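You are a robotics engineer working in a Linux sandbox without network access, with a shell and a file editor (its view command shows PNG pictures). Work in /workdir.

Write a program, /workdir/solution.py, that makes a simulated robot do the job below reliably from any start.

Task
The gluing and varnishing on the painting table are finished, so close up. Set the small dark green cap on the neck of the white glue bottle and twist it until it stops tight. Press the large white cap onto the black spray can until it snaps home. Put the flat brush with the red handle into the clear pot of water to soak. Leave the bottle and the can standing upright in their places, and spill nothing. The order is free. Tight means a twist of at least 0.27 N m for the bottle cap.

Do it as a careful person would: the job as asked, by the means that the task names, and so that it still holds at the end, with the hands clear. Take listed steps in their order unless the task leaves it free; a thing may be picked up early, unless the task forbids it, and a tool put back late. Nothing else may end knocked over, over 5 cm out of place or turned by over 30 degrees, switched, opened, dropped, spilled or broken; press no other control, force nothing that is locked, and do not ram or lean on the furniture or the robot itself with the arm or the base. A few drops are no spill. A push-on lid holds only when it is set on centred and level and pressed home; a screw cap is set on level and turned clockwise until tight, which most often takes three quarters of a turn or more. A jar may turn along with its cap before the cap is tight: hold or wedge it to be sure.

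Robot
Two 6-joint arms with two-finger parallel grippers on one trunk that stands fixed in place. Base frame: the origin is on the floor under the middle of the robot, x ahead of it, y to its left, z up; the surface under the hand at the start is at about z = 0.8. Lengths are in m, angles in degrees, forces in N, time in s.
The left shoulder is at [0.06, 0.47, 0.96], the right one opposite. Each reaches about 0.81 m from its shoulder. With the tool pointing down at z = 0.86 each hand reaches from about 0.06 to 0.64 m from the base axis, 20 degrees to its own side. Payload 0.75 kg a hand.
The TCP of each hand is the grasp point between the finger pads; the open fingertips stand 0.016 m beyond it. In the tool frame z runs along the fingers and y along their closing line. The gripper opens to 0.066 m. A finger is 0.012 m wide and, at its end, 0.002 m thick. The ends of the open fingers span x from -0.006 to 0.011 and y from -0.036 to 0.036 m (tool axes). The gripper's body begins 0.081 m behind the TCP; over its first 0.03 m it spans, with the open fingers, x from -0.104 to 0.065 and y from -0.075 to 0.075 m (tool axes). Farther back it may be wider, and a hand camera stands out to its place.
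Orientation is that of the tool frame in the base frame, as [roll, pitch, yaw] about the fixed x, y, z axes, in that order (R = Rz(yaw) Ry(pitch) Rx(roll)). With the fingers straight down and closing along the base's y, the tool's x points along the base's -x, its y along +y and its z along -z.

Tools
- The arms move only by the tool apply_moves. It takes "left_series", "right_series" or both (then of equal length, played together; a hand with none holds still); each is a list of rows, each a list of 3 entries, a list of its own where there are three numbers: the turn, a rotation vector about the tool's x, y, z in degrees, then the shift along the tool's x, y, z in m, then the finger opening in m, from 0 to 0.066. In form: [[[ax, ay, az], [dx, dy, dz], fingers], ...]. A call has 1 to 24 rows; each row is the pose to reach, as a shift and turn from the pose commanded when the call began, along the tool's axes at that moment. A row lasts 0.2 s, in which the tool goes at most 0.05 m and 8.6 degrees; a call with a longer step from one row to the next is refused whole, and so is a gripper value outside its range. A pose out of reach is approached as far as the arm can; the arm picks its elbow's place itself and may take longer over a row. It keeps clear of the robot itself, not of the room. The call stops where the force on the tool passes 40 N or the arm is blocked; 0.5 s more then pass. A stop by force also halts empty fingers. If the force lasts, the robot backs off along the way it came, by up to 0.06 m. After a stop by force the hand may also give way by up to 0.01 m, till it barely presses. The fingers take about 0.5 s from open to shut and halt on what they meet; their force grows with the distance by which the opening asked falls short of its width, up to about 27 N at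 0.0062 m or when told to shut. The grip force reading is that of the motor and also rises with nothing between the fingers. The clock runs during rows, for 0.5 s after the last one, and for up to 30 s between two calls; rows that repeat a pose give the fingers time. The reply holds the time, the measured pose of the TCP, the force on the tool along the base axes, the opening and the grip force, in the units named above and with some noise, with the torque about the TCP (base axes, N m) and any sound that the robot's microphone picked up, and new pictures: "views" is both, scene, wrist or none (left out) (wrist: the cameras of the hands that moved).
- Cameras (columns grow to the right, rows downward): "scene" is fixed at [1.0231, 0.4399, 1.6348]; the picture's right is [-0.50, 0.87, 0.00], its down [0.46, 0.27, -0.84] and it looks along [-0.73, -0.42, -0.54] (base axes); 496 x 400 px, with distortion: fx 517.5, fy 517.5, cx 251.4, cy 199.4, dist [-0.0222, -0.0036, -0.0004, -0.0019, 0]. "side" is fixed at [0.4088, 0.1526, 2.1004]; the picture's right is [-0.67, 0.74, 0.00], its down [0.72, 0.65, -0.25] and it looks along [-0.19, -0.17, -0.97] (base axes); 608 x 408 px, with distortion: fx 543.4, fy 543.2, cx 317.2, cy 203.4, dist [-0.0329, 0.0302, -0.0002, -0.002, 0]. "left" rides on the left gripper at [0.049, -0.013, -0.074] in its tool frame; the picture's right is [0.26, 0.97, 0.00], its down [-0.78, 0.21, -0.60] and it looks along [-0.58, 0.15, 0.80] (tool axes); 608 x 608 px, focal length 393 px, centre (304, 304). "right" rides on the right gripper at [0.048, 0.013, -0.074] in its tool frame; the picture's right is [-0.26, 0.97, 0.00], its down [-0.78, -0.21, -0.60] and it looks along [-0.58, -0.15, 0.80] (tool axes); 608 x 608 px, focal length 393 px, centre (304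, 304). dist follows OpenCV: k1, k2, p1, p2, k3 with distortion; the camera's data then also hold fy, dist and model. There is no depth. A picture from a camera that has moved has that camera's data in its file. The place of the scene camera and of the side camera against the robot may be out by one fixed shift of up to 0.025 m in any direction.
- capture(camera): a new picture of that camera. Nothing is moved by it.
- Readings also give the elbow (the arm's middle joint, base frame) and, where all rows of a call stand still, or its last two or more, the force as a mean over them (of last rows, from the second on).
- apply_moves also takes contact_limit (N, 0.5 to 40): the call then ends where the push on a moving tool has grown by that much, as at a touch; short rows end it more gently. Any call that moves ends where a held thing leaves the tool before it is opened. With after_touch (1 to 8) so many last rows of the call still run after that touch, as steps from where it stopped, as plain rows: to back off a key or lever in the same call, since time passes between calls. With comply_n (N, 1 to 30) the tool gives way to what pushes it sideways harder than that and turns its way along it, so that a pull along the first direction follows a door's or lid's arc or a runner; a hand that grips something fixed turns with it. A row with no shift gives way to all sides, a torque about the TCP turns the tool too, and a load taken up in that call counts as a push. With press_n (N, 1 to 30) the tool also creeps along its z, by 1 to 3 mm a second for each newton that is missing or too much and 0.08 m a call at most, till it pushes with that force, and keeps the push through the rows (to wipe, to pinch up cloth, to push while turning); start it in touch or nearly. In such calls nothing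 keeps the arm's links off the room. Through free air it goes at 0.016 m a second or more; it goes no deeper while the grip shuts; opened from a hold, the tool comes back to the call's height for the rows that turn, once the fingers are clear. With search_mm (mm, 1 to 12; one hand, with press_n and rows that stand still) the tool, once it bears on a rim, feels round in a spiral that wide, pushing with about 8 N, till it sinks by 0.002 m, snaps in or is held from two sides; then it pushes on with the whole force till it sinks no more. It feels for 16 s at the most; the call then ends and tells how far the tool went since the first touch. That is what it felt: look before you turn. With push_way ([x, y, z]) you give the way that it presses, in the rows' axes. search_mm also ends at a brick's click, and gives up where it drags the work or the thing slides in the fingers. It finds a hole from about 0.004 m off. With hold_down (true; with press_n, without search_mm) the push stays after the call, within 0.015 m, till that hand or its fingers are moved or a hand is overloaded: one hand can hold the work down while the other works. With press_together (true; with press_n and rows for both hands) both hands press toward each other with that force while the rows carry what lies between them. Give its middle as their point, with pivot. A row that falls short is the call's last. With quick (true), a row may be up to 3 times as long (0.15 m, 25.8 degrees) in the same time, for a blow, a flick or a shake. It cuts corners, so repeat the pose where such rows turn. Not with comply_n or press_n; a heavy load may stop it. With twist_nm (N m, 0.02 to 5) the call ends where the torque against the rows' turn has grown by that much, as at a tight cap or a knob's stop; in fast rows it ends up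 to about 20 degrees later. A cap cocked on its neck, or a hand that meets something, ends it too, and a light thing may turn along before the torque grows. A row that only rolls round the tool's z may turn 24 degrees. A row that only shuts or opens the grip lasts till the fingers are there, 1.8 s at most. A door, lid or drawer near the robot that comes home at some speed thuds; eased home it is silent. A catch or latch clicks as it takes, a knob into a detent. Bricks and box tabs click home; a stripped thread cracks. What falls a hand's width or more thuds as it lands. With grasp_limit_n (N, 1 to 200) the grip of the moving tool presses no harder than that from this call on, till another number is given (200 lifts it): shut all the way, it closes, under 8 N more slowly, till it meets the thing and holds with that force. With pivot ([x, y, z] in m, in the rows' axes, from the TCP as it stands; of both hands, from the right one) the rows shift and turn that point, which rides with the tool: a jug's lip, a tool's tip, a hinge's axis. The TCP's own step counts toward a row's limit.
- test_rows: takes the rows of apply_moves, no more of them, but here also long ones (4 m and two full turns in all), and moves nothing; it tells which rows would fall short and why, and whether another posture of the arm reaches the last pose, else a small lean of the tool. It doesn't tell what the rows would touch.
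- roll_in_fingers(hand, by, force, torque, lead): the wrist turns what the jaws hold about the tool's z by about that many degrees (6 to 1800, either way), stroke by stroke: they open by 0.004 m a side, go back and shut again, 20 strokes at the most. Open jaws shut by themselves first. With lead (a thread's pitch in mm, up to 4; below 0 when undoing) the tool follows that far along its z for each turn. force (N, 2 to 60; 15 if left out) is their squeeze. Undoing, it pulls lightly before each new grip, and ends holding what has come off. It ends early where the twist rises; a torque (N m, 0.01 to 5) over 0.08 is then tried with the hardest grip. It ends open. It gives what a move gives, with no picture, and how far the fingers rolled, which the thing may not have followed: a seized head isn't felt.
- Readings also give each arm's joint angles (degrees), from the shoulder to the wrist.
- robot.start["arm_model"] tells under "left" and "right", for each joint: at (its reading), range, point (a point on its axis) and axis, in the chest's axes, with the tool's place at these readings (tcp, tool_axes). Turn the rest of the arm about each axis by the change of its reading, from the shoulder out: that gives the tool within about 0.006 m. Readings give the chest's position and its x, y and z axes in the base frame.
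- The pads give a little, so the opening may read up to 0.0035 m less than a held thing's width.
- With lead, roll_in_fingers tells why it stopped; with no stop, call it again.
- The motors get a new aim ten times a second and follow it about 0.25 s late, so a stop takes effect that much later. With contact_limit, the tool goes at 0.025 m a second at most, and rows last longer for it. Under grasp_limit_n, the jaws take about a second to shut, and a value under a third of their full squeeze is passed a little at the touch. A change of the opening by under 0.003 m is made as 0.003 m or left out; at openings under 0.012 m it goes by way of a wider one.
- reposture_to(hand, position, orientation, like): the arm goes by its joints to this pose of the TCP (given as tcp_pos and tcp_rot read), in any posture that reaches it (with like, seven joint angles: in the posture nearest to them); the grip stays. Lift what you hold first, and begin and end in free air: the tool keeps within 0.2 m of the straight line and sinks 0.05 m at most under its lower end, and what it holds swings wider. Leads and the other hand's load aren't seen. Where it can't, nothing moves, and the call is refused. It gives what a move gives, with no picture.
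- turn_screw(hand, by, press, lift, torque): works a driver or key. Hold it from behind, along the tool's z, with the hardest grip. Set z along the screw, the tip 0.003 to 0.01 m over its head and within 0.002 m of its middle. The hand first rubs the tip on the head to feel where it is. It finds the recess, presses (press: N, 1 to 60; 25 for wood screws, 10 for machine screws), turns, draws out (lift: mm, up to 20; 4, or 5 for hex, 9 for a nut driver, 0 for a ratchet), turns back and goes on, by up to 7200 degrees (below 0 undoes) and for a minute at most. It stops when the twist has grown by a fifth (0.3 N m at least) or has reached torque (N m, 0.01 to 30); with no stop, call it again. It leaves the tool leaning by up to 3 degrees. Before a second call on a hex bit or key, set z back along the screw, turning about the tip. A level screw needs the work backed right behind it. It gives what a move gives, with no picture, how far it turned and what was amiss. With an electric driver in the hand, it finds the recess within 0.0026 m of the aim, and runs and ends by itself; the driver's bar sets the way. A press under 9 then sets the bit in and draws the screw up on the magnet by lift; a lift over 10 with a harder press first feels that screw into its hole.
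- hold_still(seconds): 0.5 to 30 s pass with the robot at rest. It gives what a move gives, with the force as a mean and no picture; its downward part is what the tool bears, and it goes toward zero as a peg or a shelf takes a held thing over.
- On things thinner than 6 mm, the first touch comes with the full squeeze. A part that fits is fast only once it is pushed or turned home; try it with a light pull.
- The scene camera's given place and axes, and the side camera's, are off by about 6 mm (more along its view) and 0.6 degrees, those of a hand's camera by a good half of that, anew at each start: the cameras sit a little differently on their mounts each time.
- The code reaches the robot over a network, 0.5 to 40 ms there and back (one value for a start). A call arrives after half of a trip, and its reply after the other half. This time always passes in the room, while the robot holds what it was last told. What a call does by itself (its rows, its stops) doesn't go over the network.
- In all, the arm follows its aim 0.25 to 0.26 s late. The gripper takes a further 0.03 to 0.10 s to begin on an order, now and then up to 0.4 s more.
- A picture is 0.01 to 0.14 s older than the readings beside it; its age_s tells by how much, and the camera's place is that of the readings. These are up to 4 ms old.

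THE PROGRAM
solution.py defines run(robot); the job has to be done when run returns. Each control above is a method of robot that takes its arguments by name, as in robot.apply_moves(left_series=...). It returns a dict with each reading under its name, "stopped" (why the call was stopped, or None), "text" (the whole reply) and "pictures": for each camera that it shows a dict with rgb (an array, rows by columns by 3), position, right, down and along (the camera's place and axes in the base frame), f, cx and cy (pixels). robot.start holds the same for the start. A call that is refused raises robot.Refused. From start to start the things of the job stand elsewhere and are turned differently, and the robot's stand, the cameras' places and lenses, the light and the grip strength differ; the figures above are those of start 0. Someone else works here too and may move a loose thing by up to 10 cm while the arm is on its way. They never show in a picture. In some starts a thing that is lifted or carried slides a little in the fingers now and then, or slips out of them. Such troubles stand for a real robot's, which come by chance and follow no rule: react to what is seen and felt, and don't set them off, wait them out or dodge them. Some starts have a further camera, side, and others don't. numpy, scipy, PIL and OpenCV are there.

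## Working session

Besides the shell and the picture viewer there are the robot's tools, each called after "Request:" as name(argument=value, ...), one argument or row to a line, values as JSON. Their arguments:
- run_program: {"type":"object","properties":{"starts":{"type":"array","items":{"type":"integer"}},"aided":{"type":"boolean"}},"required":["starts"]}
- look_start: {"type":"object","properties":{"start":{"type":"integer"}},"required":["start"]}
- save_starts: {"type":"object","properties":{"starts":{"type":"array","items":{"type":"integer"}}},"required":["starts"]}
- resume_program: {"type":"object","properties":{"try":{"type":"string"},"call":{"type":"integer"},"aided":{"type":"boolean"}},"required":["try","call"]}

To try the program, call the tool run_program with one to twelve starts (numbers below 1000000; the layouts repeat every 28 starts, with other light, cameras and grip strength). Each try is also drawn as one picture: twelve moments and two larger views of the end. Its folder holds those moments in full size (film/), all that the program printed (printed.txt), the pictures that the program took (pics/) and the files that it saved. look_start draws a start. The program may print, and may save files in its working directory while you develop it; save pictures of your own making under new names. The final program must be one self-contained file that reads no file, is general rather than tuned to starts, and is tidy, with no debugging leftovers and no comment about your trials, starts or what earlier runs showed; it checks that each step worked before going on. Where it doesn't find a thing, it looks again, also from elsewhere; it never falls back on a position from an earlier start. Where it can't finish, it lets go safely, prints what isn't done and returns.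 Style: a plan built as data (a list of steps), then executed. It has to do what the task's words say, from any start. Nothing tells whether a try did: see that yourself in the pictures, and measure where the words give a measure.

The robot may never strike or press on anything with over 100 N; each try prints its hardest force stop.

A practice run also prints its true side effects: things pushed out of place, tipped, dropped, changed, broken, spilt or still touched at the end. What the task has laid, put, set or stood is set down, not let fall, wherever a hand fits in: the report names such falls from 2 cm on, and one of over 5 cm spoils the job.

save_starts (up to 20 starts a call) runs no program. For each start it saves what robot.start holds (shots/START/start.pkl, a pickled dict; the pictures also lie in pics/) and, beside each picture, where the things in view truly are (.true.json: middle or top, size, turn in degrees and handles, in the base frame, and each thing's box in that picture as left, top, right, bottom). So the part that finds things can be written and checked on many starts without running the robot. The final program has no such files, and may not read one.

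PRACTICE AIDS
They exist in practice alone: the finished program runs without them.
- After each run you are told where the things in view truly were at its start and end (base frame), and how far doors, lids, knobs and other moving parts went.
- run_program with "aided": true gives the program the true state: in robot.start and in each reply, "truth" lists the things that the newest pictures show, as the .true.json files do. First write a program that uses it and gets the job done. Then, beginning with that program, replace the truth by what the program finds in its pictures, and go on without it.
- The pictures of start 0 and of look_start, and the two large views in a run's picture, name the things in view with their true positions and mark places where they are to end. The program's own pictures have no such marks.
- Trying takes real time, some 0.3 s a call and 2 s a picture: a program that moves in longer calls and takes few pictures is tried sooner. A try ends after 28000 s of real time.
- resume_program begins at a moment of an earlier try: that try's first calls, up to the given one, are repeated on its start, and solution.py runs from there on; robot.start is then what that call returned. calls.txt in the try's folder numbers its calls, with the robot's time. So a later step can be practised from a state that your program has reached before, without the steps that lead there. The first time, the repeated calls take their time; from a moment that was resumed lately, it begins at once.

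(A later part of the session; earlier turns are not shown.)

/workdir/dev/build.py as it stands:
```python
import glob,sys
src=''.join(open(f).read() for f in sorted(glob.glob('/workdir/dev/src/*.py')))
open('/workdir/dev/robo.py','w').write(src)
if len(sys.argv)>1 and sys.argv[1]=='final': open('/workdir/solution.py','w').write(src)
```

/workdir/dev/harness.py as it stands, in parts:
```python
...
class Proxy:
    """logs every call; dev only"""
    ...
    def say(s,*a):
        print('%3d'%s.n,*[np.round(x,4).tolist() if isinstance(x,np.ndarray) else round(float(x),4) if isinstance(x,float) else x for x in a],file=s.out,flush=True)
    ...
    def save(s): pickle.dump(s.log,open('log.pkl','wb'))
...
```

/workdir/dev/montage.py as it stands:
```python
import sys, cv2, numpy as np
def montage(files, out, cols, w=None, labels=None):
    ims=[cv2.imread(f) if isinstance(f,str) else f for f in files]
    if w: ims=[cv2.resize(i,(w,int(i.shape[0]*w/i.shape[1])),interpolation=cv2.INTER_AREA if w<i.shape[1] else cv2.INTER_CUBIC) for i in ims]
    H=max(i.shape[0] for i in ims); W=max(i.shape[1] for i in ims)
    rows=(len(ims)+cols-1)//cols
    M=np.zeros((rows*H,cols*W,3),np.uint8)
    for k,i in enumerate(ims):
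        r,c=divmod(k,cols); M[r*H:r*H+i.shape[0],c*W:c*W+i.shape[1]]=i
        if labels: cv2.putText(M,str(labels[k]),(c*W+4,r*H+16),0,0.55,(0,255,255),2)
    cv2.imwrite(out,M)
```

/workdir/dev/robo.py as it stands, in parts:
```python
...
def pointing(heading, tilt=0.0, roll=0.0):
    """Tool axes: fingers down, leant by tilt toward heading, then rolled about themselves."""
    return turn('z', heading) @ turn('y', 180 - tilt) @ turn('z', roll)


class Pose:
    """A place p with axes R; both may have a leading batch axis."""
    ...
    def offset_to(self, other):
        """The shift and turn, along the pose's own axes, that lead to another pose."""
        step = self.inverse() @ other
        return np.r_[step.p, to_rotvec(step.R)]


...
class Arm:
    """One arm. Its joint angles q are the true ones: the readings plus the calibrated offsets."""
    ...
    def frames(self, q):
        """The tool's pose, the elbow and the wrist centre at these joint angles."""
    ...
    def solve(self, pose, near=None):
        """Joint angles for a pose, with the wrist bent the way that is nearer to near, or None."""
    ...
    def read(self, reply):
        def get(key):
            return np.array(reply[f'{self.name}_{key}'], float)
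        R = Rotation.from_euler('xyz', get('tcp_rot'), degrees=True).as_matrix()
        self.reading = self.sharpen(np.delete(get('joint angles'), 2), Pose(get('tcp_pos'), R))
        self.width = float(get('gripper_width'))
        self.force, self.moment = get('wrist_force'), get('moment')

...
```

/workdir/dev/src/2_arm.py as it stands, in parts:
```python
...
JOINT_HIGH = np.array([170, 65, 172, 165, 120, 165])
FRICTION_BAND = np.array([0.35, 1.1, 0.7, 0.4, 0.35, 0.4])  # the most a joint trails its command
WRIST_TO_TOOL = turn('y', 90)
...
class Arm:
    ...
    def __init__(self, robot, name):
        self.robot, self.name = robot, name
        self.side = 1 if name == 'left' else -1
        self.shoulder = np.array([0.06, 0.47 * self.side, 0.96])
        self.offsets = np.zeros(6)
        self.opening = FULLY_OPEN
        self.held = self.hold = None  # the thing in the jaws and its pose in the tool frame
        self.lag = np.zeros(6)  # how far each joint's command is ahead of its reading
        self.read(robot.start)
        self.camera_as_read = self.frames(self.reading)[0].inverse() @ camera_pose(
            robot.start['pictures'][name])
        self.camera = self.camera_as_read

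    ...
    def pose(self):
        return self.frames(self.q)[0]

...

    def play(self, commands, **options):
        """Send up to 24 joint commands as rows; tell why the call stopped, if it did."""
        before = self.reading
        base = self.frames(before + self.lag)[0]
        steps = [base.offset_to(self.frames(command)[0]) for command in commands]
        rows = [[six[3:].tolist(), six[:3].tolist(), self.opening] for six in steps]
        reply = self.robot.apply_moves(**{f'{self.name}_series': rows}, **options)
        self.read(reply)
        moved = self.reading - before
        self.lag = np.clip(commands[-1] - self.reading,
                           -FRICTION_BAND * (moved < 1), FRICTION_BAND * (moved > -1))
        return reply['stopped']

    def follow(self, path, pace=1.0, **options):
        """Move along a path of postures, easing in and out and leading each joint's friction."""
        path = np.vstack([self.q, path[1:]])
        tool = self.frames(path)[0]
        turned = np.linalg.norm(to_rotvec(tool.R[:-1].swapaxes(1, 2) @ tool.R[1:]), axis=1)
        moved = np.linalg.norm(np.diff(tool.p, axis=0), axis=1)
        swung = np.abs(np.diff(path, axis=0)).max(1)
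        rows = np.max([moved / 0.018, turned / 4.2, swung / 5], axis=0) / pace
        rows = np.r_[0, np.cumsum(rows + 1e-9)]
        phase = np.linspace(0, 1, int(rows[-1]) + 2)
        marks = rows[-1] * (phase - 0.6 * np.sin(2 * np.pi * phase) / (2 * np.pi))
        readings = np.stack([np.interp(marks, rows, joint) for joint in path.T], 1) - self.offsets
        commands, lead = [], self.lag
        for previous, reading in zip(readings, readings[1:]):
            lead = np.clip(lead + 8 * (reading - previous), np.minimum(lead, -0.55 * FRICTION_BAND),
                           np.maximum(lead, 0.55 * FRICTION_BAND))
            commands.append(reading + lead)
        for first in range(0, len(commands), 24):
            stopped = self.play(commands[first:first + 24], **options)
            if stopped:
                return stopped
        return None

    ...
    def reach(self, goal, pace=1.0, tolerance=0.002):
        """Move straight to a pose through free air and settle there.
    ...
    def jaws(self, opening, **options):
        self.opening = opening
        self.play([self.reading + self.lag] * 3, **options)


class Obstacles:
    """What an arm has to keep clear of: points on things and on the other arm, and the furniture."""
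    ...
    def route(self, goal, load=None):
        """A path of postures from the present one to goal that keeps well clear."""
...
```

```bash
cd /workdir; cat runs/013_start2/dev.txt;  tail -45 runs/013_start3/dev.txt; cd dev; python -c "
from montage import *; import glob
f=[x for x in sorted(glob.glob('../runs/013_start2/pics/*.png')) if '/000_' not in x]; montage(f,'../view/a.png',5,w=300,labels=[x[-14:-4] for x in f])"
```

```text
  1 right 14 0.0215 [-1.05, 0.02, 0.13, 0.33, -0.12, -0.97] [0.0, -0.63, 0.25, -0.4, -0.07, 0.0] [0.275, -0.3498, 1.1548]
  2 left 25 0.0481 [0.35, 0.37, 0.02, -0.32, 0.05, 0.2] [-0.0, -0.97, -0.41, 0.0, 0.14, -0.4] [0.2584, 0.113, 1.1828]
  4 left 15 0.0279 [-0.44, -0.34, 0.23, 0.48, -0.28, -0.25] [0.0, -0.63, 0.16, -0.4, 0.0, -0.15] [0.3199, 0.2975, 1.1337]
  6 left 8 0.0179 [0.33, -0.66, 0.59, -0.05, -0.25, 0.23] [-0.0, 0.0, -0.0, 0.27, 0.0, -0.4] [0.2534, 0.3196, 1.1506]
  8 left 21 0.0274 [-1.57, -0.04, 0.11, 0.94, 0.57, -1.23] [0.0, -0.57, -0.49, -0.0, -0.0, 0.0] [0.2757, 0.382, 1.1749]
 10 left 16 0.0195 [0.01, 0.24, -0.06, 0.29, 0.16, 0.27] [0.18, 0.36, -0.43, -0.0, 0.04, -0.4] [0.4412, 0.3026, 1.1615]
 14 left 76 0.17 [0.2, 0.51, -0.6, -0.34, 0.1, 0.03] [-0.0, 0.1, 0.17, 0.12, 0.1, 0.19] [0.3714, 0.196, 1.1608]
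 16 left 20 0.0309 [0.18, 0.19, 0.09, 0.07, -0.04, 0.19] [0.01, -0.79, 0.3, -0.29, -0.16, -0.4] [0.2731, 0.3458, 1.1543]
 18 right 20 0.0237 [0.66, 0.36, -0.81, -0.56, 0.6, 0.07] [-0.0, 0.25, 0.0, 0.0, -0.0, -0.29] [0.2564, -0.1133, 1.1869]
 20 right 15 0.0183 [0.0, 0.55, 0.07, 0.26, -0.26, 0.44] [-0.19, -1.1, 0.32, -0.4, 0.0, -0.4] [0.3209, -0.2936, 1.1302]
 22 right 8 0.0206 [0.36, -0.59, 0.45, 0.04, -0.28, 0.19] [-0.0, -0.51, -0.0, 0.18, 0.0, -0.4] [0.2534, -0.3188, 1.1509]
 24 right 21 0.0295 [-1.16, 0.09, 0.33, 0.68, 0.39, -1.28] [0.0, -0.7, -0.7, -0.0, -0.0, 0.0] [0.276, -0.3812, 1.173]
 26 right 16 0.0293 [-0.09, 0.49, -0.27, 0.43, 0.15, 0.24] [0.28, 0.12, -0.43, -0.0, 0.04, -0.4] [0.4425, -0.3027, 1.161]
 30 right 76 0.1181 [0.17, 0.71, -0.38, -0.32, 0.19, 0.08] [0.11, -0.11, -0.04, 0.1, 0.0, 0.14] [0.3716, -0.1961, 1.1584]
 32 right 20 0.0442 [0.16, 0.44, 0.21, 0.0, -0.06, -0.05] [0.03, -1.05, 0.18, -0.22, -0.13, -0.17] [0.2739, -0.3457, 1.1526]
 33 goal [0.34, 0.3, 1.1]
 34      err [-0.3, -0.3, -1.8] [0.06, 0.59, -0.7, -0.12, 0.0, -0.12]
 35      err [0.9, -0.7, -1.7] [-0.02, 0.55, -0.64, -0.13, 0.06, -0.09]
 36      err [1.4, -0.7, -1.6] [-0.03, 0.53, -0.6, -0.16, 0.35, -0.14]
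 37      err [-0.4, -0.2, -1.7] [-0.11, 0.48, -0.56, 0.15, 0.21, -0.18]
 38      err [0.1, -0.6, -2.1] [-0.13, 0.3, -0.44, -0.34, -0.3, -0.25]
 38 goal [0.34, 0.3, 1.06]
 39      err [-0.1, -0.7, -4.3] [-0.18, -1.07, 0.08, 0.01, -0.13, 0.14]
 40      err [-0.3, 0.6, -2.4] [-0.04, -1.1, -0.7, -0.13, 0.33, -0.31]
 41      err [-0.3, 0.4, 1.5] [-0.02, -1.1, -0.36, 0.32, -0.17, -0.24]
 42      err [-0.7, -0.7, 2.0] [-0.04, -1.07, -0.3, 0.07, -0.31, -0.26]
 43      err [-0.3, -0.2, 2.2] [-0.11, -1.03, -0.3, -0.19, -0.32, -0.31]
 43 goal [0.34, 0.3, 1.04]
 44      err [-0.9, -0.2, 0.5] [-0.3, 0.79, 0.28, 0.22, -0.32, -0.32]
 45      err [0.2, 0.6, -0.2] [-0.27, 0.68, 0.26, -0.1, -0.35, -0.07]
 46      err [0.5, -0.1, -0.7] [-0.28, 0.63, 0.23, 0.29, -0.2, -0.31]
 47      err [0.1, -0.5, -0.9] [-0.2, 0.65, 0.16, 0.05, 0.35, -0.21]
 48      err [-0.1, 0.2, -1.1] [-0.17, 0.62, 0.16, -0.23, 0.28, -0.1]
 48 goal [0.36, 0.3, 1.04]
 49      err [-1.7, 1.0, -1.4] [-0.25, 0.63, -0.67, -0.13, 0.05, -0.28]
 50      err [0.1, -0.0, -0.2] [-0.18, 0.47, -0.53, 0.12, -0.35, -0.3]
 50 goal [0.36, 0.31, 1.04]
 51      err [0.7, -0.6, -3.3] [-0.3, -1.1, 0.6, -0.1, -0.35, -0.4]
 52      err [-0.2, -0.1, -0.4] [-0.15, -1.1, 0.59, -0.08, -0.35, 0.07]
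 52 goal [0.36, 0.31, 1.03]
 53      err [-0.6, -0.3, 0.7] [0.11, 0.06, 0.48, -0.23, -0.26, 0.4]
 54      err [-0.7, -0.5, -0.2] [0.07, 0.04, 0.33, -0.39, -0.2, 0.38]
 55      err [0.6, 0.2, -0.4] [0.05, 0.08, 0.24, -0.21, 0.05, 0.03]
 56      err [-0.2, -1.3, -0.5] [-0.12, 0.08, 0.23, 0.15, 0.33, -0.15]
 57      err [0.0, -0.5, -0.6] [0.01, 0.05, 0.24, -0.4, 0.35, 0.36]
 57 goal [0.355, 0.31, 1.03]
 58      err [0.0, -1.6, -1.3] [0.01, -0.91, 0.48, 0.12, 0.35, 0.29]
 59      err [-0.3, 0.8, -1.0] [-0.1, -1.08, 0.47, -0.21, 0.11, -0.13]
 60      err [-0.4, 0.6, -0.7] [-0.08, -0.94, 0.38, 0.28, -0.22, -0.2]
 61      err [0.2, -0.0, -0.3] [-0.11, -0.82, 0.33, 0.36, -0.06, -0.26]
 61 goal [0.355, 0.31, 1.05]
 62      err [-0.5, 0.0, 0.5] [-0.02, -0.67, -0.46, 0.08, 0.22, 0.09]
 63      err [0.2, 0.2, 2.2] [0.0, -0.62, -0.19, -0.19, -0.35, 0.24]
 32 right 20 0.0389 [-0.05, 0.41, -0.28, 0.23, -0.04, 0.09] [0.25, -1.01, 0.66, -0.4, -0.19, -0.31] [0.2746, -0.3455, 1.1552]
 33 goal [0.34, 0.3, 1.1]
 34      err [-0.9, -0.8, -2.9] [-0.0, 0.53, -0.7, -0.13, -0.0, -0.25]
 35      err [0.0, -0.8, 0.0] [-0.19, -0.08, -0.68, 0.02, 0.29, 0.0]
 36      err [1.1, 0.5, 0.4] [0.1, -0.13, -0.54, -0.4, 0.33, 0.08]
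 37      err [0.5, 0.1, 1.0] [0.11, -0.15, -0.41, 0.3, 0.32, 0.24]
 38      err [-0.3, -1.2, 1.0] [0.03, -0.08, -0.49, 0.1, 0.35, 0.13]
 39      err [0.3, -0.1, 1.1] [-0.06, -0.14, -0.39, -0.06, 0.32, -0.26]
 39 goal [0.34, 0.3, 1.06]
 40      err [0.9, -0.8, 0.4] [0.28, -1.03, 0.7, -0.4, -0.35, 0.03]
 41      err [-0.8, 1.1, -1.2] [0.17, -1.04, 0.4, -0.08, 0.14, -0.08]
 42      err [-1.1, -0.6, -1.4] [0.01, -0.96, 0.28, 0.18, -0.2, -0.15]
 43      err [0.5, -0.3, -2.0] [0.08, -0.99, 0.2, -0.33, 0.03, -0.06]
 44      err [0.4, 0.1, -2.2] [-0.11, -1.0, 0.17, 0.06, 0.3, -0.25]
 44 goal [0.34, 0.3, 1.04]
 45      err [0.2, -0.1, 0.4] [-0.13, -1.1, 0.65, 0.12, -0.35, 0.12]
 45 goal [0.36, 0.3, 1.04]
 46      err [2.5, 2.0, -2.2] [0.0, 0.28, -0.43, -0.32, 0.35, 0.0]
 47      err [0.6, 0.2, -1.8] [0.09, -0.97, -0.35, -0.01, 0.24, 0.4]
 48      err [-0.4, -1.5, -1.5] [-0.12, -0.97, -0.3, 0.15, 0.3, 0.22]
 49      err [-0.5, 0.2, -1.2] [-0.17, -0.92, -0.3, -0.15, 0.18, 0.16]
 50      err [0.7, -0.0, -1.2] [-0.16, -0.87, -0.36, -0.15, 0.06, 0.18]
 51      err [0.1, -0.9, -0.9] [-0.16, -0.91, -0.25, 0.02, 0.21, 0.13]
 51 goal [0.36, 0.31, 1.04]
 52      err [-1.3, -2.9, -2.8] [-0.35, -1.1, 0.1, 0.32, 0.11, -0.4]
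 53      err [-0.8, -0.3, -1.4] [-0.28, -1.03, -0.7, 0.02, 0.35, -0.2]
 54      err [1.4, 0.7, -0.5] [-0.18, -0.96, -0.61, -0.02, -0.01, -0.3]
 55      err [1.3, -0.2, 0.3] [-0.15, -0.95, -0.47, 0.29, 0.35, -0.27]
 56      err [-0.1, -0.5, 0.5] [-0.14, -1.0, -0.37, 0.12, 0.26, -0.25]
 57      err [0.0, -0.3, 0.7] [-0.1, -1.0, -0.33, -0.36, 0.26, -0.1]
 57 goal [0.36, 0.31, 1.03]
 58      err [-1.2, 0.3, -0.2] [0.14, 0.75, 0.18, -0.36, -0.24, -0.03]
 59      err [-0.8, -0.0, -2.3] [0.06, 0.43, 0.15, -0.34, -0.35, -0.03]
 60      err [0.6, 0.8, -2.6] [0.01, 0.46, 0.05, 0.04, -0.18, -0.03]
 61      err [-0.1, -0.5, -2.4] [-0.01, 0.46, 0.09, 0.1, 0.18, -0.23]
 62      err [-0.1, 0.9, -2.4] [0.02, 0.46, 0.09, -0.06, 0.05, -0.08]
 62 goal [0.355, 0.31, 1.03]
 63      err [0.8, -1.6, -3.5] [0.13, -1.1, 0.63, 0.04, 0.05, -0.27]
 64      err [-0.6, 0.6, 0.1] [-0.27, -1.01, 0.55, -0.01, -0.3, -0.17]
 65      err [-0.6, 0.5, -0.8] [-0.16, -1.04, 0.41, 0.08, -0.35, -0.19]
 66      err [-0.1, 0.1, -0.5] [0.0, -0.77, 0.16, -0.05, -0.0, -0.02]
 66 goal [0.355, 0.31, 1.05]
 67      err [0.3, 0.3, -3.2] [0.2, -0.41, -0.7, -0.12, 0.35, -0.17]
 68      err [-0.9, -0.8, 1.7] [0.13, -0.26, -0.47, 0.02, 0.02, -0.29]
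 69      err [-0.2, 0.2, 1.8] [-0.3, 0.45, 0.66, -0.02, -0.35, -0.4]
```

View /workdir/view/a.png

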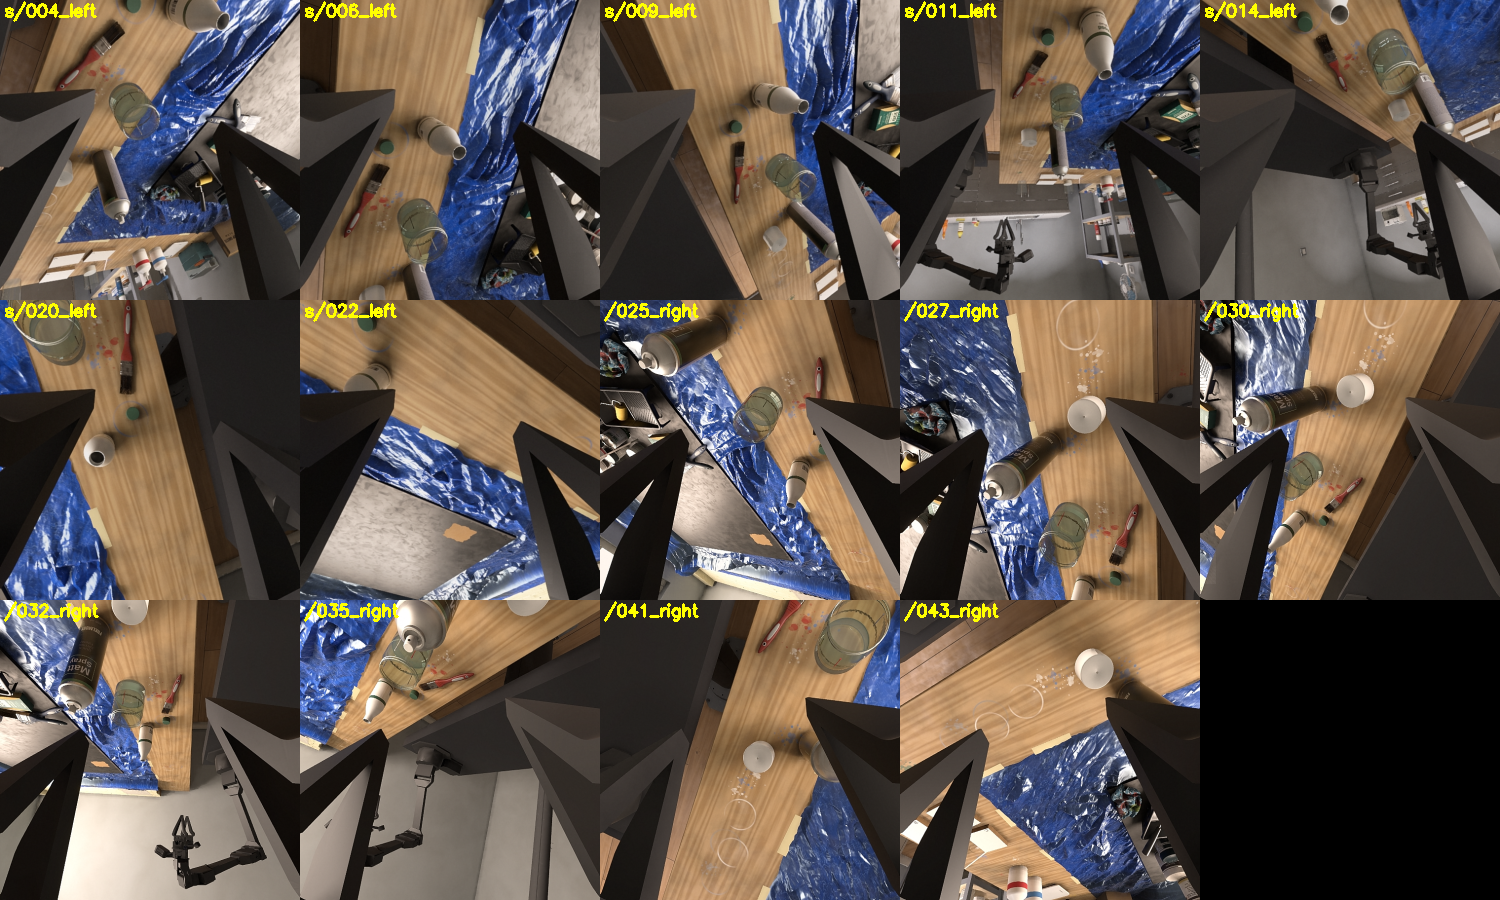

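```bash
cd /workdir/dev; cat > ../solution.py <<'E'
import sys,time; sys.path.insert(0,'/workdir/dev')
from robo import *
from harness import Proxy
def run(robot):
    r=Proxy(robot); L=Arm(r,'left')
    aim=[L.pose]
    def cmd(qs):
        rows=[]
        for q in qs:
            six=aim[0].offset_to(L.frames(q)[0]); rows.append([six[3:].tolist(),six[:3].tolist(),.066])
        aim[0]=L.frames(qs[-1])[0]; L.read(r.apply_moves(left_series=rows))
    q0=L.solve(Pose([.36,.2,1.08],pointing(-30))); r.say(q0)
    cmd(np.linspace(L.q,q0,16)[1:])
    for k in range(6): r.say('hold',r.last['time_s'],(L.q-q0).round(2)); cmd([q0])
    d=np.array([.1,.3,.2,.1,.1,.1]); q=q0.copy()
    for s in [1]*8+[0]*3+[-1]*12+[0]*2+[1]*8:
        q=q+s*d; cmd([q]); r.say(s,'cmd',(q-q0).round(2),'lag',(q-L.q).round(2),'q',(L.q-q0).round(2))
    for k in range(3):
        L.read(r.hold_still(seconds=5)); r.say('5s lag',(q-L.q).round(2))
E
```

```text
(no output)
```

Request:
run_program(
  starts=[3,4],
)

```text
start 3: the program ran to its end; ended at 49 s after 43 calls; force stops 0; side effects: none; picture: runs/014_start3/film.png
truly, at the start (base frame, m): glue bottle middle [0.404, 0.104, 0.878], turned 84.0 degrees; spray can middle [0.46, -0.204, 0.905], turned 50.0 degrees; small brush middle [0.314, -0.14, 0.805], turned 99.0 degrees; brush pot middle [0.419, -0.064, 0.86], turned -90.0 degrees; spray nozzle middle [0.46, -0.204, 1.022], slid to -0.0 (shut 0.0, open 0.003); bottle cap middle [0.34, 0.13, 0.809], turned -90.0 degrees; spray can cap middle [0.36, -0.31, 0.827], turned -90.0 degrees
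truly, at the end (base frame, m): glue bottle middle [0.404, 0.104, 0.878], turned 84.0 degrees; spray can middle [0.46, -0.204, 0.905], turned 50.0 degrees; small brush middle [0.314, -0.14, 0.805], turned 99.0 degrees; brush pot middle [0.419, -0.064, 0.86], turned -90.0 degrees; spray nozzle middle [0.46, -0.204, 1.022], slid to -0.0 (shut 0.0, open 0.003); bottle cap middle [0.34, 0.13, 0.809], turned -90.0 degrees; spray can cap middle [0.36, -0.31, 0.827], turned -90.0 degrees
truly, parts that move: spray nozzle slides from 0 (shut) to 3 (open) mm: -0 at the start, -0 to -0 on the way, -0 at the end

start 4: the program ran to its end; ended at 48 s after 43 calls; force stops 0; side effects: none; picture: runs/014_start4/film.png
truly, at the start (base frame, m): glue bottle middle [0.4, 0.054, 0.878], turned -131.0 degrees; spray can middle [0.468, -0.268, 0.905], turned 172.0 degrees; small brush middle [0.292, -0.032, 0.805], turned -67.0 degrees; brush pot middle [0.452, -0.129, 0.86], turned -79.0 degrees; spray nozzle middle [0.468, -0.268, 1.022], slid to -0.0 (shut 0.0, open 0.003); spray can cap middle [0.36, -0.31, 0.827], turned -90.0 degrees; bottle cap middle [0.34, 0.13, 0.809], turned -90.0 degrees
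truly, at the end (base frame, m): glue bottle middle [0.4, 0.054, 0.878], turned -131.0 degrees; spray can middle [0.468, -0.268, 0.905], turned 172.0 degrees; small brush middle [0.292, -0.032, 0.805], turned -67.0 degrees; brush pot middle [0.452, -0.129, 0.86], turned -79.0 degrees; spray nozzle middle [0.468, -0.268, 1.022], slid to -0.0 (shut 0.0, open 0.003); bottle cap middle [0.34, 0.13, 0.809], turned -90.0 degrees; spray can cap middle [0.36, -0.31, 0.827], turned -90.0 degrees
truly, parts that move: spray nozzle slides from 0 (shut) to 3 (open) mm: -0 at the start, -0 to -0 on the way, -0 at the end
```

```bash
cd /workdir; cat runs/014_start3/dev.txt runs/014_start4/dev.txt
```

```text
  0 [41.9872, 8.8364, 74.9487, -0.0, 96.2149, 11.9872]
  1 hold 3.6 [-0.2, 1.35, -0.39, 0.39, 0.4, -0.16]
  2 hold 4.3 [-0.19, 1.04, -0.05, 0.33, 0.07, -0.15]
  3 hold 5.0 [-0.19, 1.01, -0.0, 0.33, 0.06, -0.15]
  4 hold 5.8 [-0.2, 0.97, 0.05, 0.33, 0.05, -0.17]
  5 hold 6.5 [-0.2, 0.96, 0.06, 0.33, 0.04, -0.17]
  6 hold 7.3 [-0.2, 0.94, 0.09, 0.33, 0.03, -0.17]
  8 1 cmd [0.1, 0.3, 0.2, 0.1, 0.1, 0.1] lag [0.32, -0.61, 0.09, -0.22, 0.06, 0.29] q [-0.22, 0.91, 0.11, 0.32, 0.04, -0.19]
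  9 1 cmd [0.2, 0.6, 0.4, 0.2, 0.2, 0.2] lag [0.43, -0.27, 0.25, -0.22, 0.17, 0.38] q [-0.23, 0.87, 0.15, 0.42, 0.03, -0.18]
 10 1 cmd [0.3, 0.9, 0.6, 0.3, 0.3, 0.3] lag [0.39, 0.03, 0.33, -0.29, 0.12, 0.32] q [-0.09, 0.87, 0.27, 0.59, 0.18, -0.02]
 11 1 cmd [0.4, 1.2, 0.8, 0.4, 0.4, 0.4] lag [0.16, 0.31, 0.03, -0.32, 0.16, 0.09] q [0.24, 0.89, 0.77, 0.72, 0.24, 0.31]
 12 1 cmd [0.5, 1.5, 1.0, 0.5, 0.5, 0.5] lag [0.31, 0.61, 0.15, -0.46, 0.19, 0.31] q [0.19, 0.89, 0.85, 0.96, 0.31, 0.19]
 13 1 cmd [0.6, 1.8, 1.2, 0.6, 0.6, 0.6] lag [0.4, 0.78, 0.23, -0.44, 0.14, 0.39] q [0.2, 1.02, 0.97, 1.04, 0.46, 0.21]
 14 1 cmd [0.7, 2.1, 1.4, 0.7, 0.7, 0.7] lag [0.33, 0.83, 0.07, -0.28, 0.23, 0.33] q [0.37, 1.27, 1.33, 0.98, 0.47, 0.37]
 15 1 cmd [0.8, 2.4, 1.6, 0.8, 0.8, 0.8] lag [0.37, 0.69, 0.21, -0.21, 0.22, 0.38] q [0.43, 1.71, 1.39, 1.01, 0.58, 0.42]
 16 0 cmd [0.8, 2.4, 1.6, 0.8, 0.8, 0.8] lag [0.37, 0.64, 0.25, -0.23, 0.13, 0.47] q [0.43, 1.76, 1.35, 1.03, 0.67, 0.33]
 17 0 cmd [0.8, 2.4, 1.6, 0.8, 0.8, 0.8] lag [0.37, 0.64, 0.24, -0.23, 0.14, 0.47] q [0.43, 1.76, 1.36, 1.03, 0.66, 0.33]
 18 0 cmd [0.8, 2.4, 1.6, 0.8, 0.8, 0.8] lag [0.36, 0.65, 0.18, -0.23, 0.18, 0.47] q [0.44, 1.75, 1.42, 1.03, 0.62, 0.33]
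 19 -1 cmd [0.7, 2.1, 1.4, 0.7, 0.7, 0.7] lag [0.39, 0.31, 0.03, -0.44, -0.0, 0.48] q [0.31, 1.79, 1.37, 1.14, 0.7, 0.22]
 20 -1 cmd [0.6, 1.8, 1.2, 0.6, 0.6, 0.6] lag [0.26, 0.0, -0.15, -0.24, -0.07, 0.29] q [0.34, 1.8, 1.35, 0.84, 0.67, 0.31]
 21 -1 cmd [0.5, 1.5, 1.0, 0.5, 0.5, 0.5] lag [0.17, -0.28, -0.27, -0.31, -0.17, 0.2] q [0.33, 1.78, 1.27, 0.81, 0.67, 0.3]
 22 -1 cmd [0.4, 1.2, 0.8, 0.4, 0.4, 0.4] lag [0.19, -0.57, -0.47, -0.28, -0.21, 0.24] q [0.21, 1.77, 1.27, 0.68, 0.61, 0.16]
 23 -1 cmd [0.3, 0.9, 0.6, 0.3, 0.3, 0.3] lag [0.22, -0.83, -0.64, -0.39, 0.03, 0.26] q [0.08, 1.73, 1.24, 0.69, 0.27, 0.04]
 24 -1 cmd [0.2, 0.6, 0.4, 0.2, 0.2, 0.2] lag [0.3, -1.16, -0.39, -0.5, -0.08, 0.34] q [-0.1, 1.76, 0.79, 0.7, 0.28, -0.14]
 25 -1 cmd [0.1, 0.3, 0.2, 0.1, 0.1, 0.1] lag [0.21, -1.38, -0.19, -0.41, -0.29, 0.26] q [-0.11, 1.68, 0.39, 0.51, 0.39, -0.16]
 26 -1 cmd [0.0, 0.0, 0.0, -0.0, 0.0, 0.0] lag [0.29, -1.21, -0.25, -0.55, -0.17, 0.24] q [-0.29, 1.21, 0.25, 0.55, 0.17, -0.24]
 27 -1 cmd [-0.1, -0.3, -0.2, -0.1, -0.1, -0.1] lag [0.22, -1.07, -0.39, -0.32, -0.22, 0.2] q [-0.32, 0.77, 0.19, 0.22, 0.12, -0.3]
 28 -1 cmd [-0.2, -0.6, -0.4, -0.2, -0.2, -0.2] lag [0.16, -1.24, -0.34, -0.44, -0.3, 0.14] q [-0.36, 0.64, -0.06, 0.24, 0.1, -0.34]
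 29 -1 cmd [-0.3, -0.9, -0.6, -0.3, -0.3, -0.3] lag [0.31, -1.13, -0.46, -0.62, -0.26, 0.17] q [-0.61, 0.23, -0.14, 0.32, -0.04, -0.47]
 30 -1 cmd [-0.4, -1.2, -0.8, -0.4, -0.4, -0.4] lag [0.18, -1.25, -0.35, -0.4, -0.3, 0.08] q [-0.58, 0.05, -0.45, -0.0, -0.1, -0.48]
 31 0 cmd [-0.4, -1.2, -0.8, -0.4, -0.4, -0.4] lag [0.18, -1.2, -0.36, -0.38, -0.25, -0.02] q [-0.58, 0.0, -0.44, -0.02, -0.15, -0.38]
 32 0 cmd [-0.4, -1.2, -0.8, -0.4, -0.4, -0.4] lag [0.22, -1.23, -0.27, -0.38, -0.29, 0.02] q [-0.62, 0.03, -0.53, -0.02, -0.11, -0.42]
 33 1 cmd [-0.3, -0.9, -0.6, -0.3, -0.3, -0.3] lag [0.3, -0.74, -0.17, -0.4, 0.14, 0.19] q [-0.6, -0.16, -0.43, 0.1, -0.44, -0.49]
 34 1 cmd [-0.2, -0.6, -0.4, -0.2, -0.2, -0.2] lag [0.37, -0.42, 0.03, -0.3, 0.22, 0.17] q [-0.57, -0.18, -0.43, 0.1, -0.42, -0.37]
 35 1 cmd [-0.1, -0.3, -0.2, -0.1, -0.1, -0.1] lag [0.42, -0.14, -0.15, -0.3, 0.23, 0.2] q [-0.52, -0.16, -0.05, 0.2, -0.33, -0.3]
 36 1 cmd [0.0, 0.0, 0.0, -0.0, 0.0, 0.0] lag [0.51, 0.22, -0.07, -0.41, 0.32, 0.27] q [-0.51, -0.22, 0.07, 0.41, -0.32, -0.27]
 37 1 cmd [0.1, 0.3, 0.2, 0.1, 0.1, 0.1] lag [0.36, 0.45, 0.13, -0.3, 0.09, 0.12] q [-0.26, -0.15, 0.07, 0.4, 0.01, -0.02]
 38 1 cmd [0.2, 0.6, 0.4, 0.2, 0.2, 0.2] lag [0.25, 0.7, 0.39, -0.22, 0.09, 0.11] q [-0.05, -0.1, 0.01, 0.42, 0.11, 0.09]
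 39 1 cmd [0.3, 0.9, 0.6, 0.3, 0.3, 0.3] lag [0.16, 0.96, -0.06, -0.14, 0.27, 0.11] q [0.14, -0.06, 0.66, 0.44, 0.03, 0.19]
 40 1 cmd [0.4, 1.2, 0.8, 0.4, 0.4, 0.4] lag [0.25, 0.79, -0.01, -0.39, 0.33, 0.17] q [0.15, 0.41, 0.81, 0.79, 0.07, 0.23]
 41 5s lag [0.2, 0.6, 0.12, -0.34, 0.19, 0.12]
 42 5s lag [0.25, 0.6, -0.03, -0.35, 0.24, 0.17]
 43 5s lag [0.26, 0.53, -0.04, -0.37, 0.21, 0.18]
  0 [41.9872, 8.8364, 74.9487, -0.0, 96.2149, 11.9872]
  1 hold 3.6 [-0.06, 1.04, -0.19, 0.41, 0.09, -0.02]
  2 hold 4.3 [-0.1, 0.95, -0.02, 0.41, 0.02, -0.07]
  3 hold 5.0 [-0.11, 0.97, -0.06, 0.4, 0.04, -0.07]
  4 hold 5.7 [-0.12, 0.96, -0.05, 0.4, 0.04, -0.08]
  5 hold 6.4 [-0.11, 0.94, -0.02, 0.4, 0.03, -0.08]
  6 hold 7.1 [-0.12, 0.92, -0.02, 0.4, 0.04, -0.09]
  8 1 cmd [0.1, 0.3, 0.2, 0.1, 0.1, 0.1] lag [0.21, -0.58, 0.13, -0.43, 0.03, 0.16] q [-0.11, 0.88, 0.07, 0.53, 0.07, -0.06]
  9 1 cmd [0.2, 0.6, 0.4, 0.2, 0.2, 0.2] lag [0.32, -0.24, 0.14, -0.37, 0.08, 0.26] q [-0.12, 0.84, 0.26, 0.57, 0.12, -0.06]
 10 1 cmd [0.3, 0.9, 0.6, 0.3, 0.3, 0.3] lag [0.43, 0.04, -0.12, -0.35, 0.26, 0.37] q [-0.13, 0.86, 0.72, 0.65, 0.04, -0.07]
 11 1 cmd [0.4, 1.2, 0.8, 0.4, 0.4, 0.4] lag [0.41, 0.4, -0.01, -0.27, 0.3, 0.34] q [-0.01, 0.8, 0.81, 0.67, 0.1, 0.06]
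 12 1 cmd [0.5, 1.5, 1.0, 0.5, 0.5, 0.5] lag [0.46, 0.63, 0.02, -0.49, 0.1, 0.46] q [0.04, 0.87, 0.98, 0.99, 0.4, 0.04]
 13 1 cmd [0.6, 1.8, 1.2, 0.6, 0.6, 0.6] lag [0.47, 0.96, -0.02, -0.44, 0.21, 0.36] q [0.13, 0.84, 1.22, 1.04, 0.39, 0.24]
 14 1 cmd [0.7, 2.1, 1.4, 0.7, 0.7, 0.7] lag [0.33, 0.85, 0.07, -0.29, 0.21, 0.24] q [0.37, 1.25, 1.33, 0.99, 0.49, 0.46]
 15 1 cmd [0.8, 2.4, 1.6, 0.8, 0.8, 0.8] lag [0.47, 0.75, 0.29, -0.42, 0.02, 0.44] q [0.33, 1.65, 1.31, 1.22, 0.78, 0.36]
 16 0 cmd [0.8, 2.4, 1.6, 0.8, 0.8, 0.8] lag [0.47, 0.7, 0.32, -0.44, -0.05, 0.44] q [0.33, 1.7, 1.28, 1.24, 0.85, 0.36]
 17 0 cmd [0.8, 2.4, 1.6, 0.8, 0.8, 0.8] lag [0.46, 0.71, 0.26, -0.44, -0.01, 0.43] q [0.34, 1.69, 1.34, 1.24, 0.81, 0.37]
 18 0 cmd [0.8, 2.4, 1.6, 0.8, 0.8, 0.8] lag [0.46, 0.74, 0.21, -0.44, 0.02, 0.44] q [0.34, 1.66, 1.39, 1.24, 0.78, 0.36]
 19 -1 cmd [0.7, 2.1, 1.4, 0.7, 0.7, 0.7] lag [0.35, 0.41, -0.01, -0.57, -0.13, 0.33] q [0.35, 1.69, 1.41, 1.27, 0.83, 0.37]
 20 -1 cmd [0.6, 1.8, 1.2, 0.6, 0.6, 0.6] lag [0.33, 0.12, -0.19, -0.53, -0.08, 0.23] q [0.27, 1.68, 1.39, 1.13, 0.68, 0.37]
 21 -1 cmd [0.5, 1.5, 1.0, 0.5, 0.5, 0.5] lag [0.27, -0.17, -0.39, -0.49, -0.03, 0.18] q [0.23, 1.67, 1.39, 0.99, 0.53, 0.32]
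 22 -1 cmd [0.4, 1.2, 0.8, 0.4, 0.4, 0.4] lag [0.29, -0.46, -0.57, -0.65, -0.03, 0.19] q [0.11, 1.66, 1.37, 1.05, 0.43, 0.21]
 23 -1 cmd [0.3, 0.9, 0.6, 0.3, 0.3, 0.3] lag [0.29, -0.8, -0.34, -0.41, 0.13, 0.13] q [0.01, 1.7, 0.94, 0.71, 0.17, 0.17]
 24 -1 cmd [0.2, 0.6, 0.4, 0.2, 0.2, 0.2] lag [0.2, -0.97, -0.53, -0.49, -0.03, 0.04] q [-0.0, 1.57, 0.93, 0.69, 0.23, 0.16]
 25 -1 cmd [0.1, 0.3, 0.2, 0.1, 0.1, 0.1] lag [0.42, -0.98, -0.48, -0.63, 0.05, 0.25] q [-0.32, 1.28, 0.68, 0.73, 0.05, -0.15]
 26 -1 cmd [0.0, 0.0, 0.0, -0.0, 0.0, 0.0] lag [0.35, -0.79, -0.65, -0.39, 0.08, 0.22] q [-0.35, 0.79, 0.65, 0.39, -0.08, -0.22]
 27 -1 cmd [-0.1, -0.3, -0.2, -0.1, -0.1, -0.1] lag [0.32, -1.04, -0.62, -0.52, 0.01, 0.18] q [-0.42, 0.74, 0.42, 0.42, -0.11, -0.28]
 28 -1 cmd [-0.2, -0.6, -0.4, -0.2, -0.2, -0.2] lag [0.29, -1.23, -0.17, -0.62, -0.33, 0.05] q [-0.49, 0.63, -0.23, 0.42, 0.13, -0.25]
 29 -1 cmd [-0.3, -0.9, -0.6, -0.3, -0.3, -0.3] lag [0.19, -0.98, -0.38, -0.51, 0.0, -0.03] q [-0.49, 0.08, -0.22, 0.21, -0.3, -0.27]
 30 -1 cmd [-0.4, -1.2, -0.8, -0.4, -0.4, -0.4] lag [0.34, -1.25, -0.2, -0.64, -0.1, 0.12] q [-0.74, 0.05, -0.6, 0.24, -0.3, -0.52]
 31 0 cmd [-0.4, -1.2, -0.8, -0.4, -0.4, -0.4] lag [0.39, -1.2, -0.13, -0.62, -0.12, 0.17] q [-0.79, -0.0, -0.67, 0.22, -0.28, -0.57]
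 32 0 cmd [-0.4, -1.2, -0.8, -0.4, -0.4, -0.4] lag [0.4, -1.22, -0.05, -0.62, -0.18, 0.18] q [-0.8, 0.02, -0.75, 0.22, -0.22, -0.58]
 33 1 cmd [-0.3, -0.9, -0.6, -0.3, -0.3, -0.3] lag [0.49, -0.91, 0.17, -0.52, -0.11, 0.27] q [-0.79, 0.01, -0.77, 0.22, -0.19, -0.57]
 34 1 cmd [-0.2, -0.6, -0.4, -0.2, -0.2, -0.2] lag [0.25, -0.52, 0.1, -0.32, 0.15, 0.04] q [-0.45, -0.08, -0.5, 0.12, -0.35, -0.24]
 35 1 cmd [-0.1, -0.3, -0.2, -0.1, -0.1, -0.1] lag [0.43, -0.24, 0.29, -0.35, 0.11, 0.21] q [-0.53, -0.06, -0.49, 0.25, -0.21, -0.31]
 36 1 cmd [0.0, 0.0, 0.0, -0.0, 0.0, 0.0] lag [0.45, 0.06, 0.19, -0.31, 0.21, 0.22] q [-0.45, -0.06, -0.19, 0.31, -0.21, -0.22]
 37 1 cmd [0.1, 0.3, 0.2, 0.1, 0.1, 0.1] lag [0.35, 0.34, 0.03, -0.2, 0.28, 0.12] q [-0.25, -0.04, 0.17, 0.3, -0.18, -0.02]
 38 1 cmd [0.2, 0.6, 0.4, 0.2, 0.2, 0.2] lag [0.37, 0.68, 0.12, -0.38, 0.1, 0.21] q [-0.17, -0.08, 0.28, 0.58, 0.1, -0.01]
 39 1 cmd [0.3, 0.9, 0.6, 0.3, 0.3, 0.3] lag [0.41, 0.98, -0.08, -0.26, 0.19, 0.15] q [-0.11, -0.08, 0.68, 0.56, 0.11, 0.15]
 40 1 cmd [0.4, 1.2, 0.8, 0.4, 0.4, 0.4] lag [0.45, 1.02, -0.12, -0.49, 0.25, 0.25] q [-0.05, 0.18, 0.92, 0.89, 0.15, 0.15]
 41 5s lag [0.44, 0.81, -0.13, -0.45, 0.16, 0.25]
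 42 5s lag [0.46, 0.76, -0.16, -0.47, 0.14, 0.27]
 43 5s lag [0.47, 0.7, -0.18, -0.49, 0.12, 0.27]
```

```bash
cd /workdir/dev; python - <<'E'
f='src/2_arm.py'; s=open(f).read()
s=s.replace("FRICTION_BAND = np.array([0.35, 1.1, 0.7, 0.4, 0.35, 0.4])  # the most a joint trails its command","FRICTION_BAND = np.array([0.04, 0.85, 0.2, 0.04, 0.12, 0.06])  # how far a joint trails its command")
s=s.replace("""        self.lag = np.zeros(6)  # how far each joint's command is ahead of its reading
        self.read(robot.start)
""","""        self.read(robot.start)
        self.command = self.reading
        self.slack = np.zeros(6)  # where each command stands within its joint's friction band
""")
a=s.index("    def play("); b=s.index("    def follow(")
s=s[:a]+'''    def play(self, commands, **options):
        """Send up to 24 joint commands as rows; tell why the call stopped, if it did."""
        base = self.frames(self.command)[0]
        steps = [base.offset_to(self.frames(command)[0]) for command in commands]
        rows = [[six[3:].tolist(), six[:3].tolist(), self.opening] for six in steps]
        lag_before = self.command - self.reading
        reply = self.robot.apply_moves(**{f'{self.name}_series': rows}, **options)
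        self.read(reply)
        lag = lag_before if reply['stopped'] else np.clip(commands[-1] - self.reading, -3, 3)
        self.command = self.reading + lag
        self.slack = np.clip(self.slack + lag - lag_before, -FRICTION_BAND, FRICTION_BAND)
        return reply['stopped']

'''+s[b:]
a=s.index("        readings = np.stack("); b=s.index("        for first in range")
s=s[:a]+'''        postures = np.stack([np.interp(marks, rows, joint) for joint in path.T], 1)
        commands, slack = [], self.slack
        for previous, q in zip(postures, postures[1:]):
            slack = np.clip(slack + 8 * (q - previous), -FRICTION_BAND, FRICTION_BAND)
            commands.append(self.command + q - self.q + slack - self.slack)
'''+s[b:]
s=s.replace("self.play([self.reading + self.lag] * 3, **options)","self.play([self.command] * 3, **options)")
open(f,'w').write(s)
E
python build.py
cat > ../solution.py <<'E'
import sys,time; sys.path.insert(0,'/workdir/dev')
from robo import *
from harness import Proxy
SURVEY=[[72,14,50,-26,114,-10],[52,-8,90,-30,102,-42],[60,-28,104,-28,95,-62],[2,-30,100,25,98,-85],[10,13,58,31,108,-125],[28,15,55,31,112,100],[30,-20,92,0,106,45]]
def run(robot):
    r=Proxy(robot); L,R=Arm(r,'left'),Arm(r,'right')
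    lid=[np.array([[x,y,1.03] for x in np.arange(.24,.58,.02) for y in np.arange(-.4,.4,.02)])]
    def go(a,o,q):
        q=np.array(q,float); t=time.time(); path=Obstacles(a,lid,o).route(q); t=time.time()-t; a.follow(path); r.say(a.name,len(path),t,(a.q-q).round(2),(a.command-a.reading).round(2),a.pose.p)
    go(R,L,SURVEY[-1])
    for a,o in((L,R),(R,L)):
        for q in SURVEY:
            go(a,o,q); r.capture(camera=a.name)
    r.save()
    sl=L.slide
    def slide(g,*k,**kw):
        x=sl(g,*k,**kw); r.say('     err',((L.pose.p-G.p)*1e3).round(1),(L.command-L.reading).round(2),L.slack.round(2)); return x
    L.slide=slide
    for p in ([.34,.3,1.1],[.34,.3,1.06],[.34,.3,1.04],[.36,.3,1.04],[.36,.31,1.04],[.36,.31,1.03],[.355,.31,1.03],[.355,.31,1.05]):
        G=Pose(p,pointing(-30)); r.say('goal',p); L.reach(G,tolerance=.0005)
E
```

```text
(no output)
```

Request:
run_program(
  starts=[4,5],
  aided=true,
)

```text
start 4: the program ran to its end; ended at 92 s after 69 calls; force stops 0; side effects: none; picture: runs/015_start4/film.png
truly, at the start (base frame, m): glue bottle middle [0.4, 0.054, 0.878], turned -131.0 degrees; spray can middle [0.468, -0.268, 0.905], turned 172.0 degrees; small brush middle [0.292, -0.032, 0.805], turned -67.0 degrees; brush pot middle [0.452, -0.129, 0.86], turned -79.0 degrees; spray nozzle middle [0.468, -0.268, 1.022], slid to -0.0 (shut 0.0, open 0.003); spray can cap middle [0.36, -0.31, 0.827], turned -90.0 degrees; bottle cap middle [0.34, 0.13, 0.809], turned -90.0 degrees
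truly, at the end (base frame, m): glue bottle middle [0.4, 0.054, 0.878], turned -131.0 degrees; spray can middle [0.468, -0.268, 0.905], turned 172.0 degrees; small brush middle [0.292, -0.032, 0.805], turned -67.0 degrees; brush pot middle [0.452, -0.129, 0.86], turned -79.0 degrees; spray nozzle middle [0.468, -0.268, 1.022], slid to -0.0 (shut 0.0, open 0.003); bottle cap middle [0.34, 0.13, 0.809], turned -90.0 degrees; spray can cap middle [0.36, -0.31, 0.827], turned -90.0 degrees
truly, parts that move: spray nozzle slides from 0 (shut) to 3 (open) mm: -0 at the start, -0 to -0 on the way, -0 at the end

start 5: the program ran to its end; ended at 93 s after 66 calls; force stops 0; side effects: none; picture: runs/015_start5/film.png
truly, at the start (base frame, m): glue bottle middle [0.424, 0.248, 0.878], turned -2.0 degrees; spray can middle [0.301, -0.168, 0.905], turned 130.0 degrees; small brush middle [0.356, 0.06, 0.805], turned 179.0 degrees; brush pot middle [0.413, -0.035, 0.86], turned 14.0 degrees; spray nozzle middle [0.301, -0.168, 1.022], slid to -0.0 (shut 0.0, open 0.003); bottle cap middle [0.34, 0.18, 0.809], turned -90.0 degrees; spray can cap middle [0.36, -0.26, 0.827], turned -90.0 degrees
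truly, at the end (base frame, m): glue bottle middle [0.424, 0.248, 0.878], turned -2.0 degrees; spray can middle [0.301, -0.168, 0.905], turned 130.0 degrees; small brush middle [0.356, 0.06, 0.805], turned 179.0 degrees; brush pot middle [0.413, -0.035, 0.86], turned 14.0 degrees; spray nozzle middle [0.301, -0.168, 1.022], slid to -0.0 (shut 0.0, open 0.003); bottle cap middle [0.34, 0.18, 0.809], turned -90.0 degrees; spray can cap middle [0.36, -0.26, 0.827], turned -90.0 degrees
truly, parts that move: spray nozzle slides from 0 (shut) to 3 (open) mm: -0 at the start, -0 to -0 on the way, -0 at the end
```

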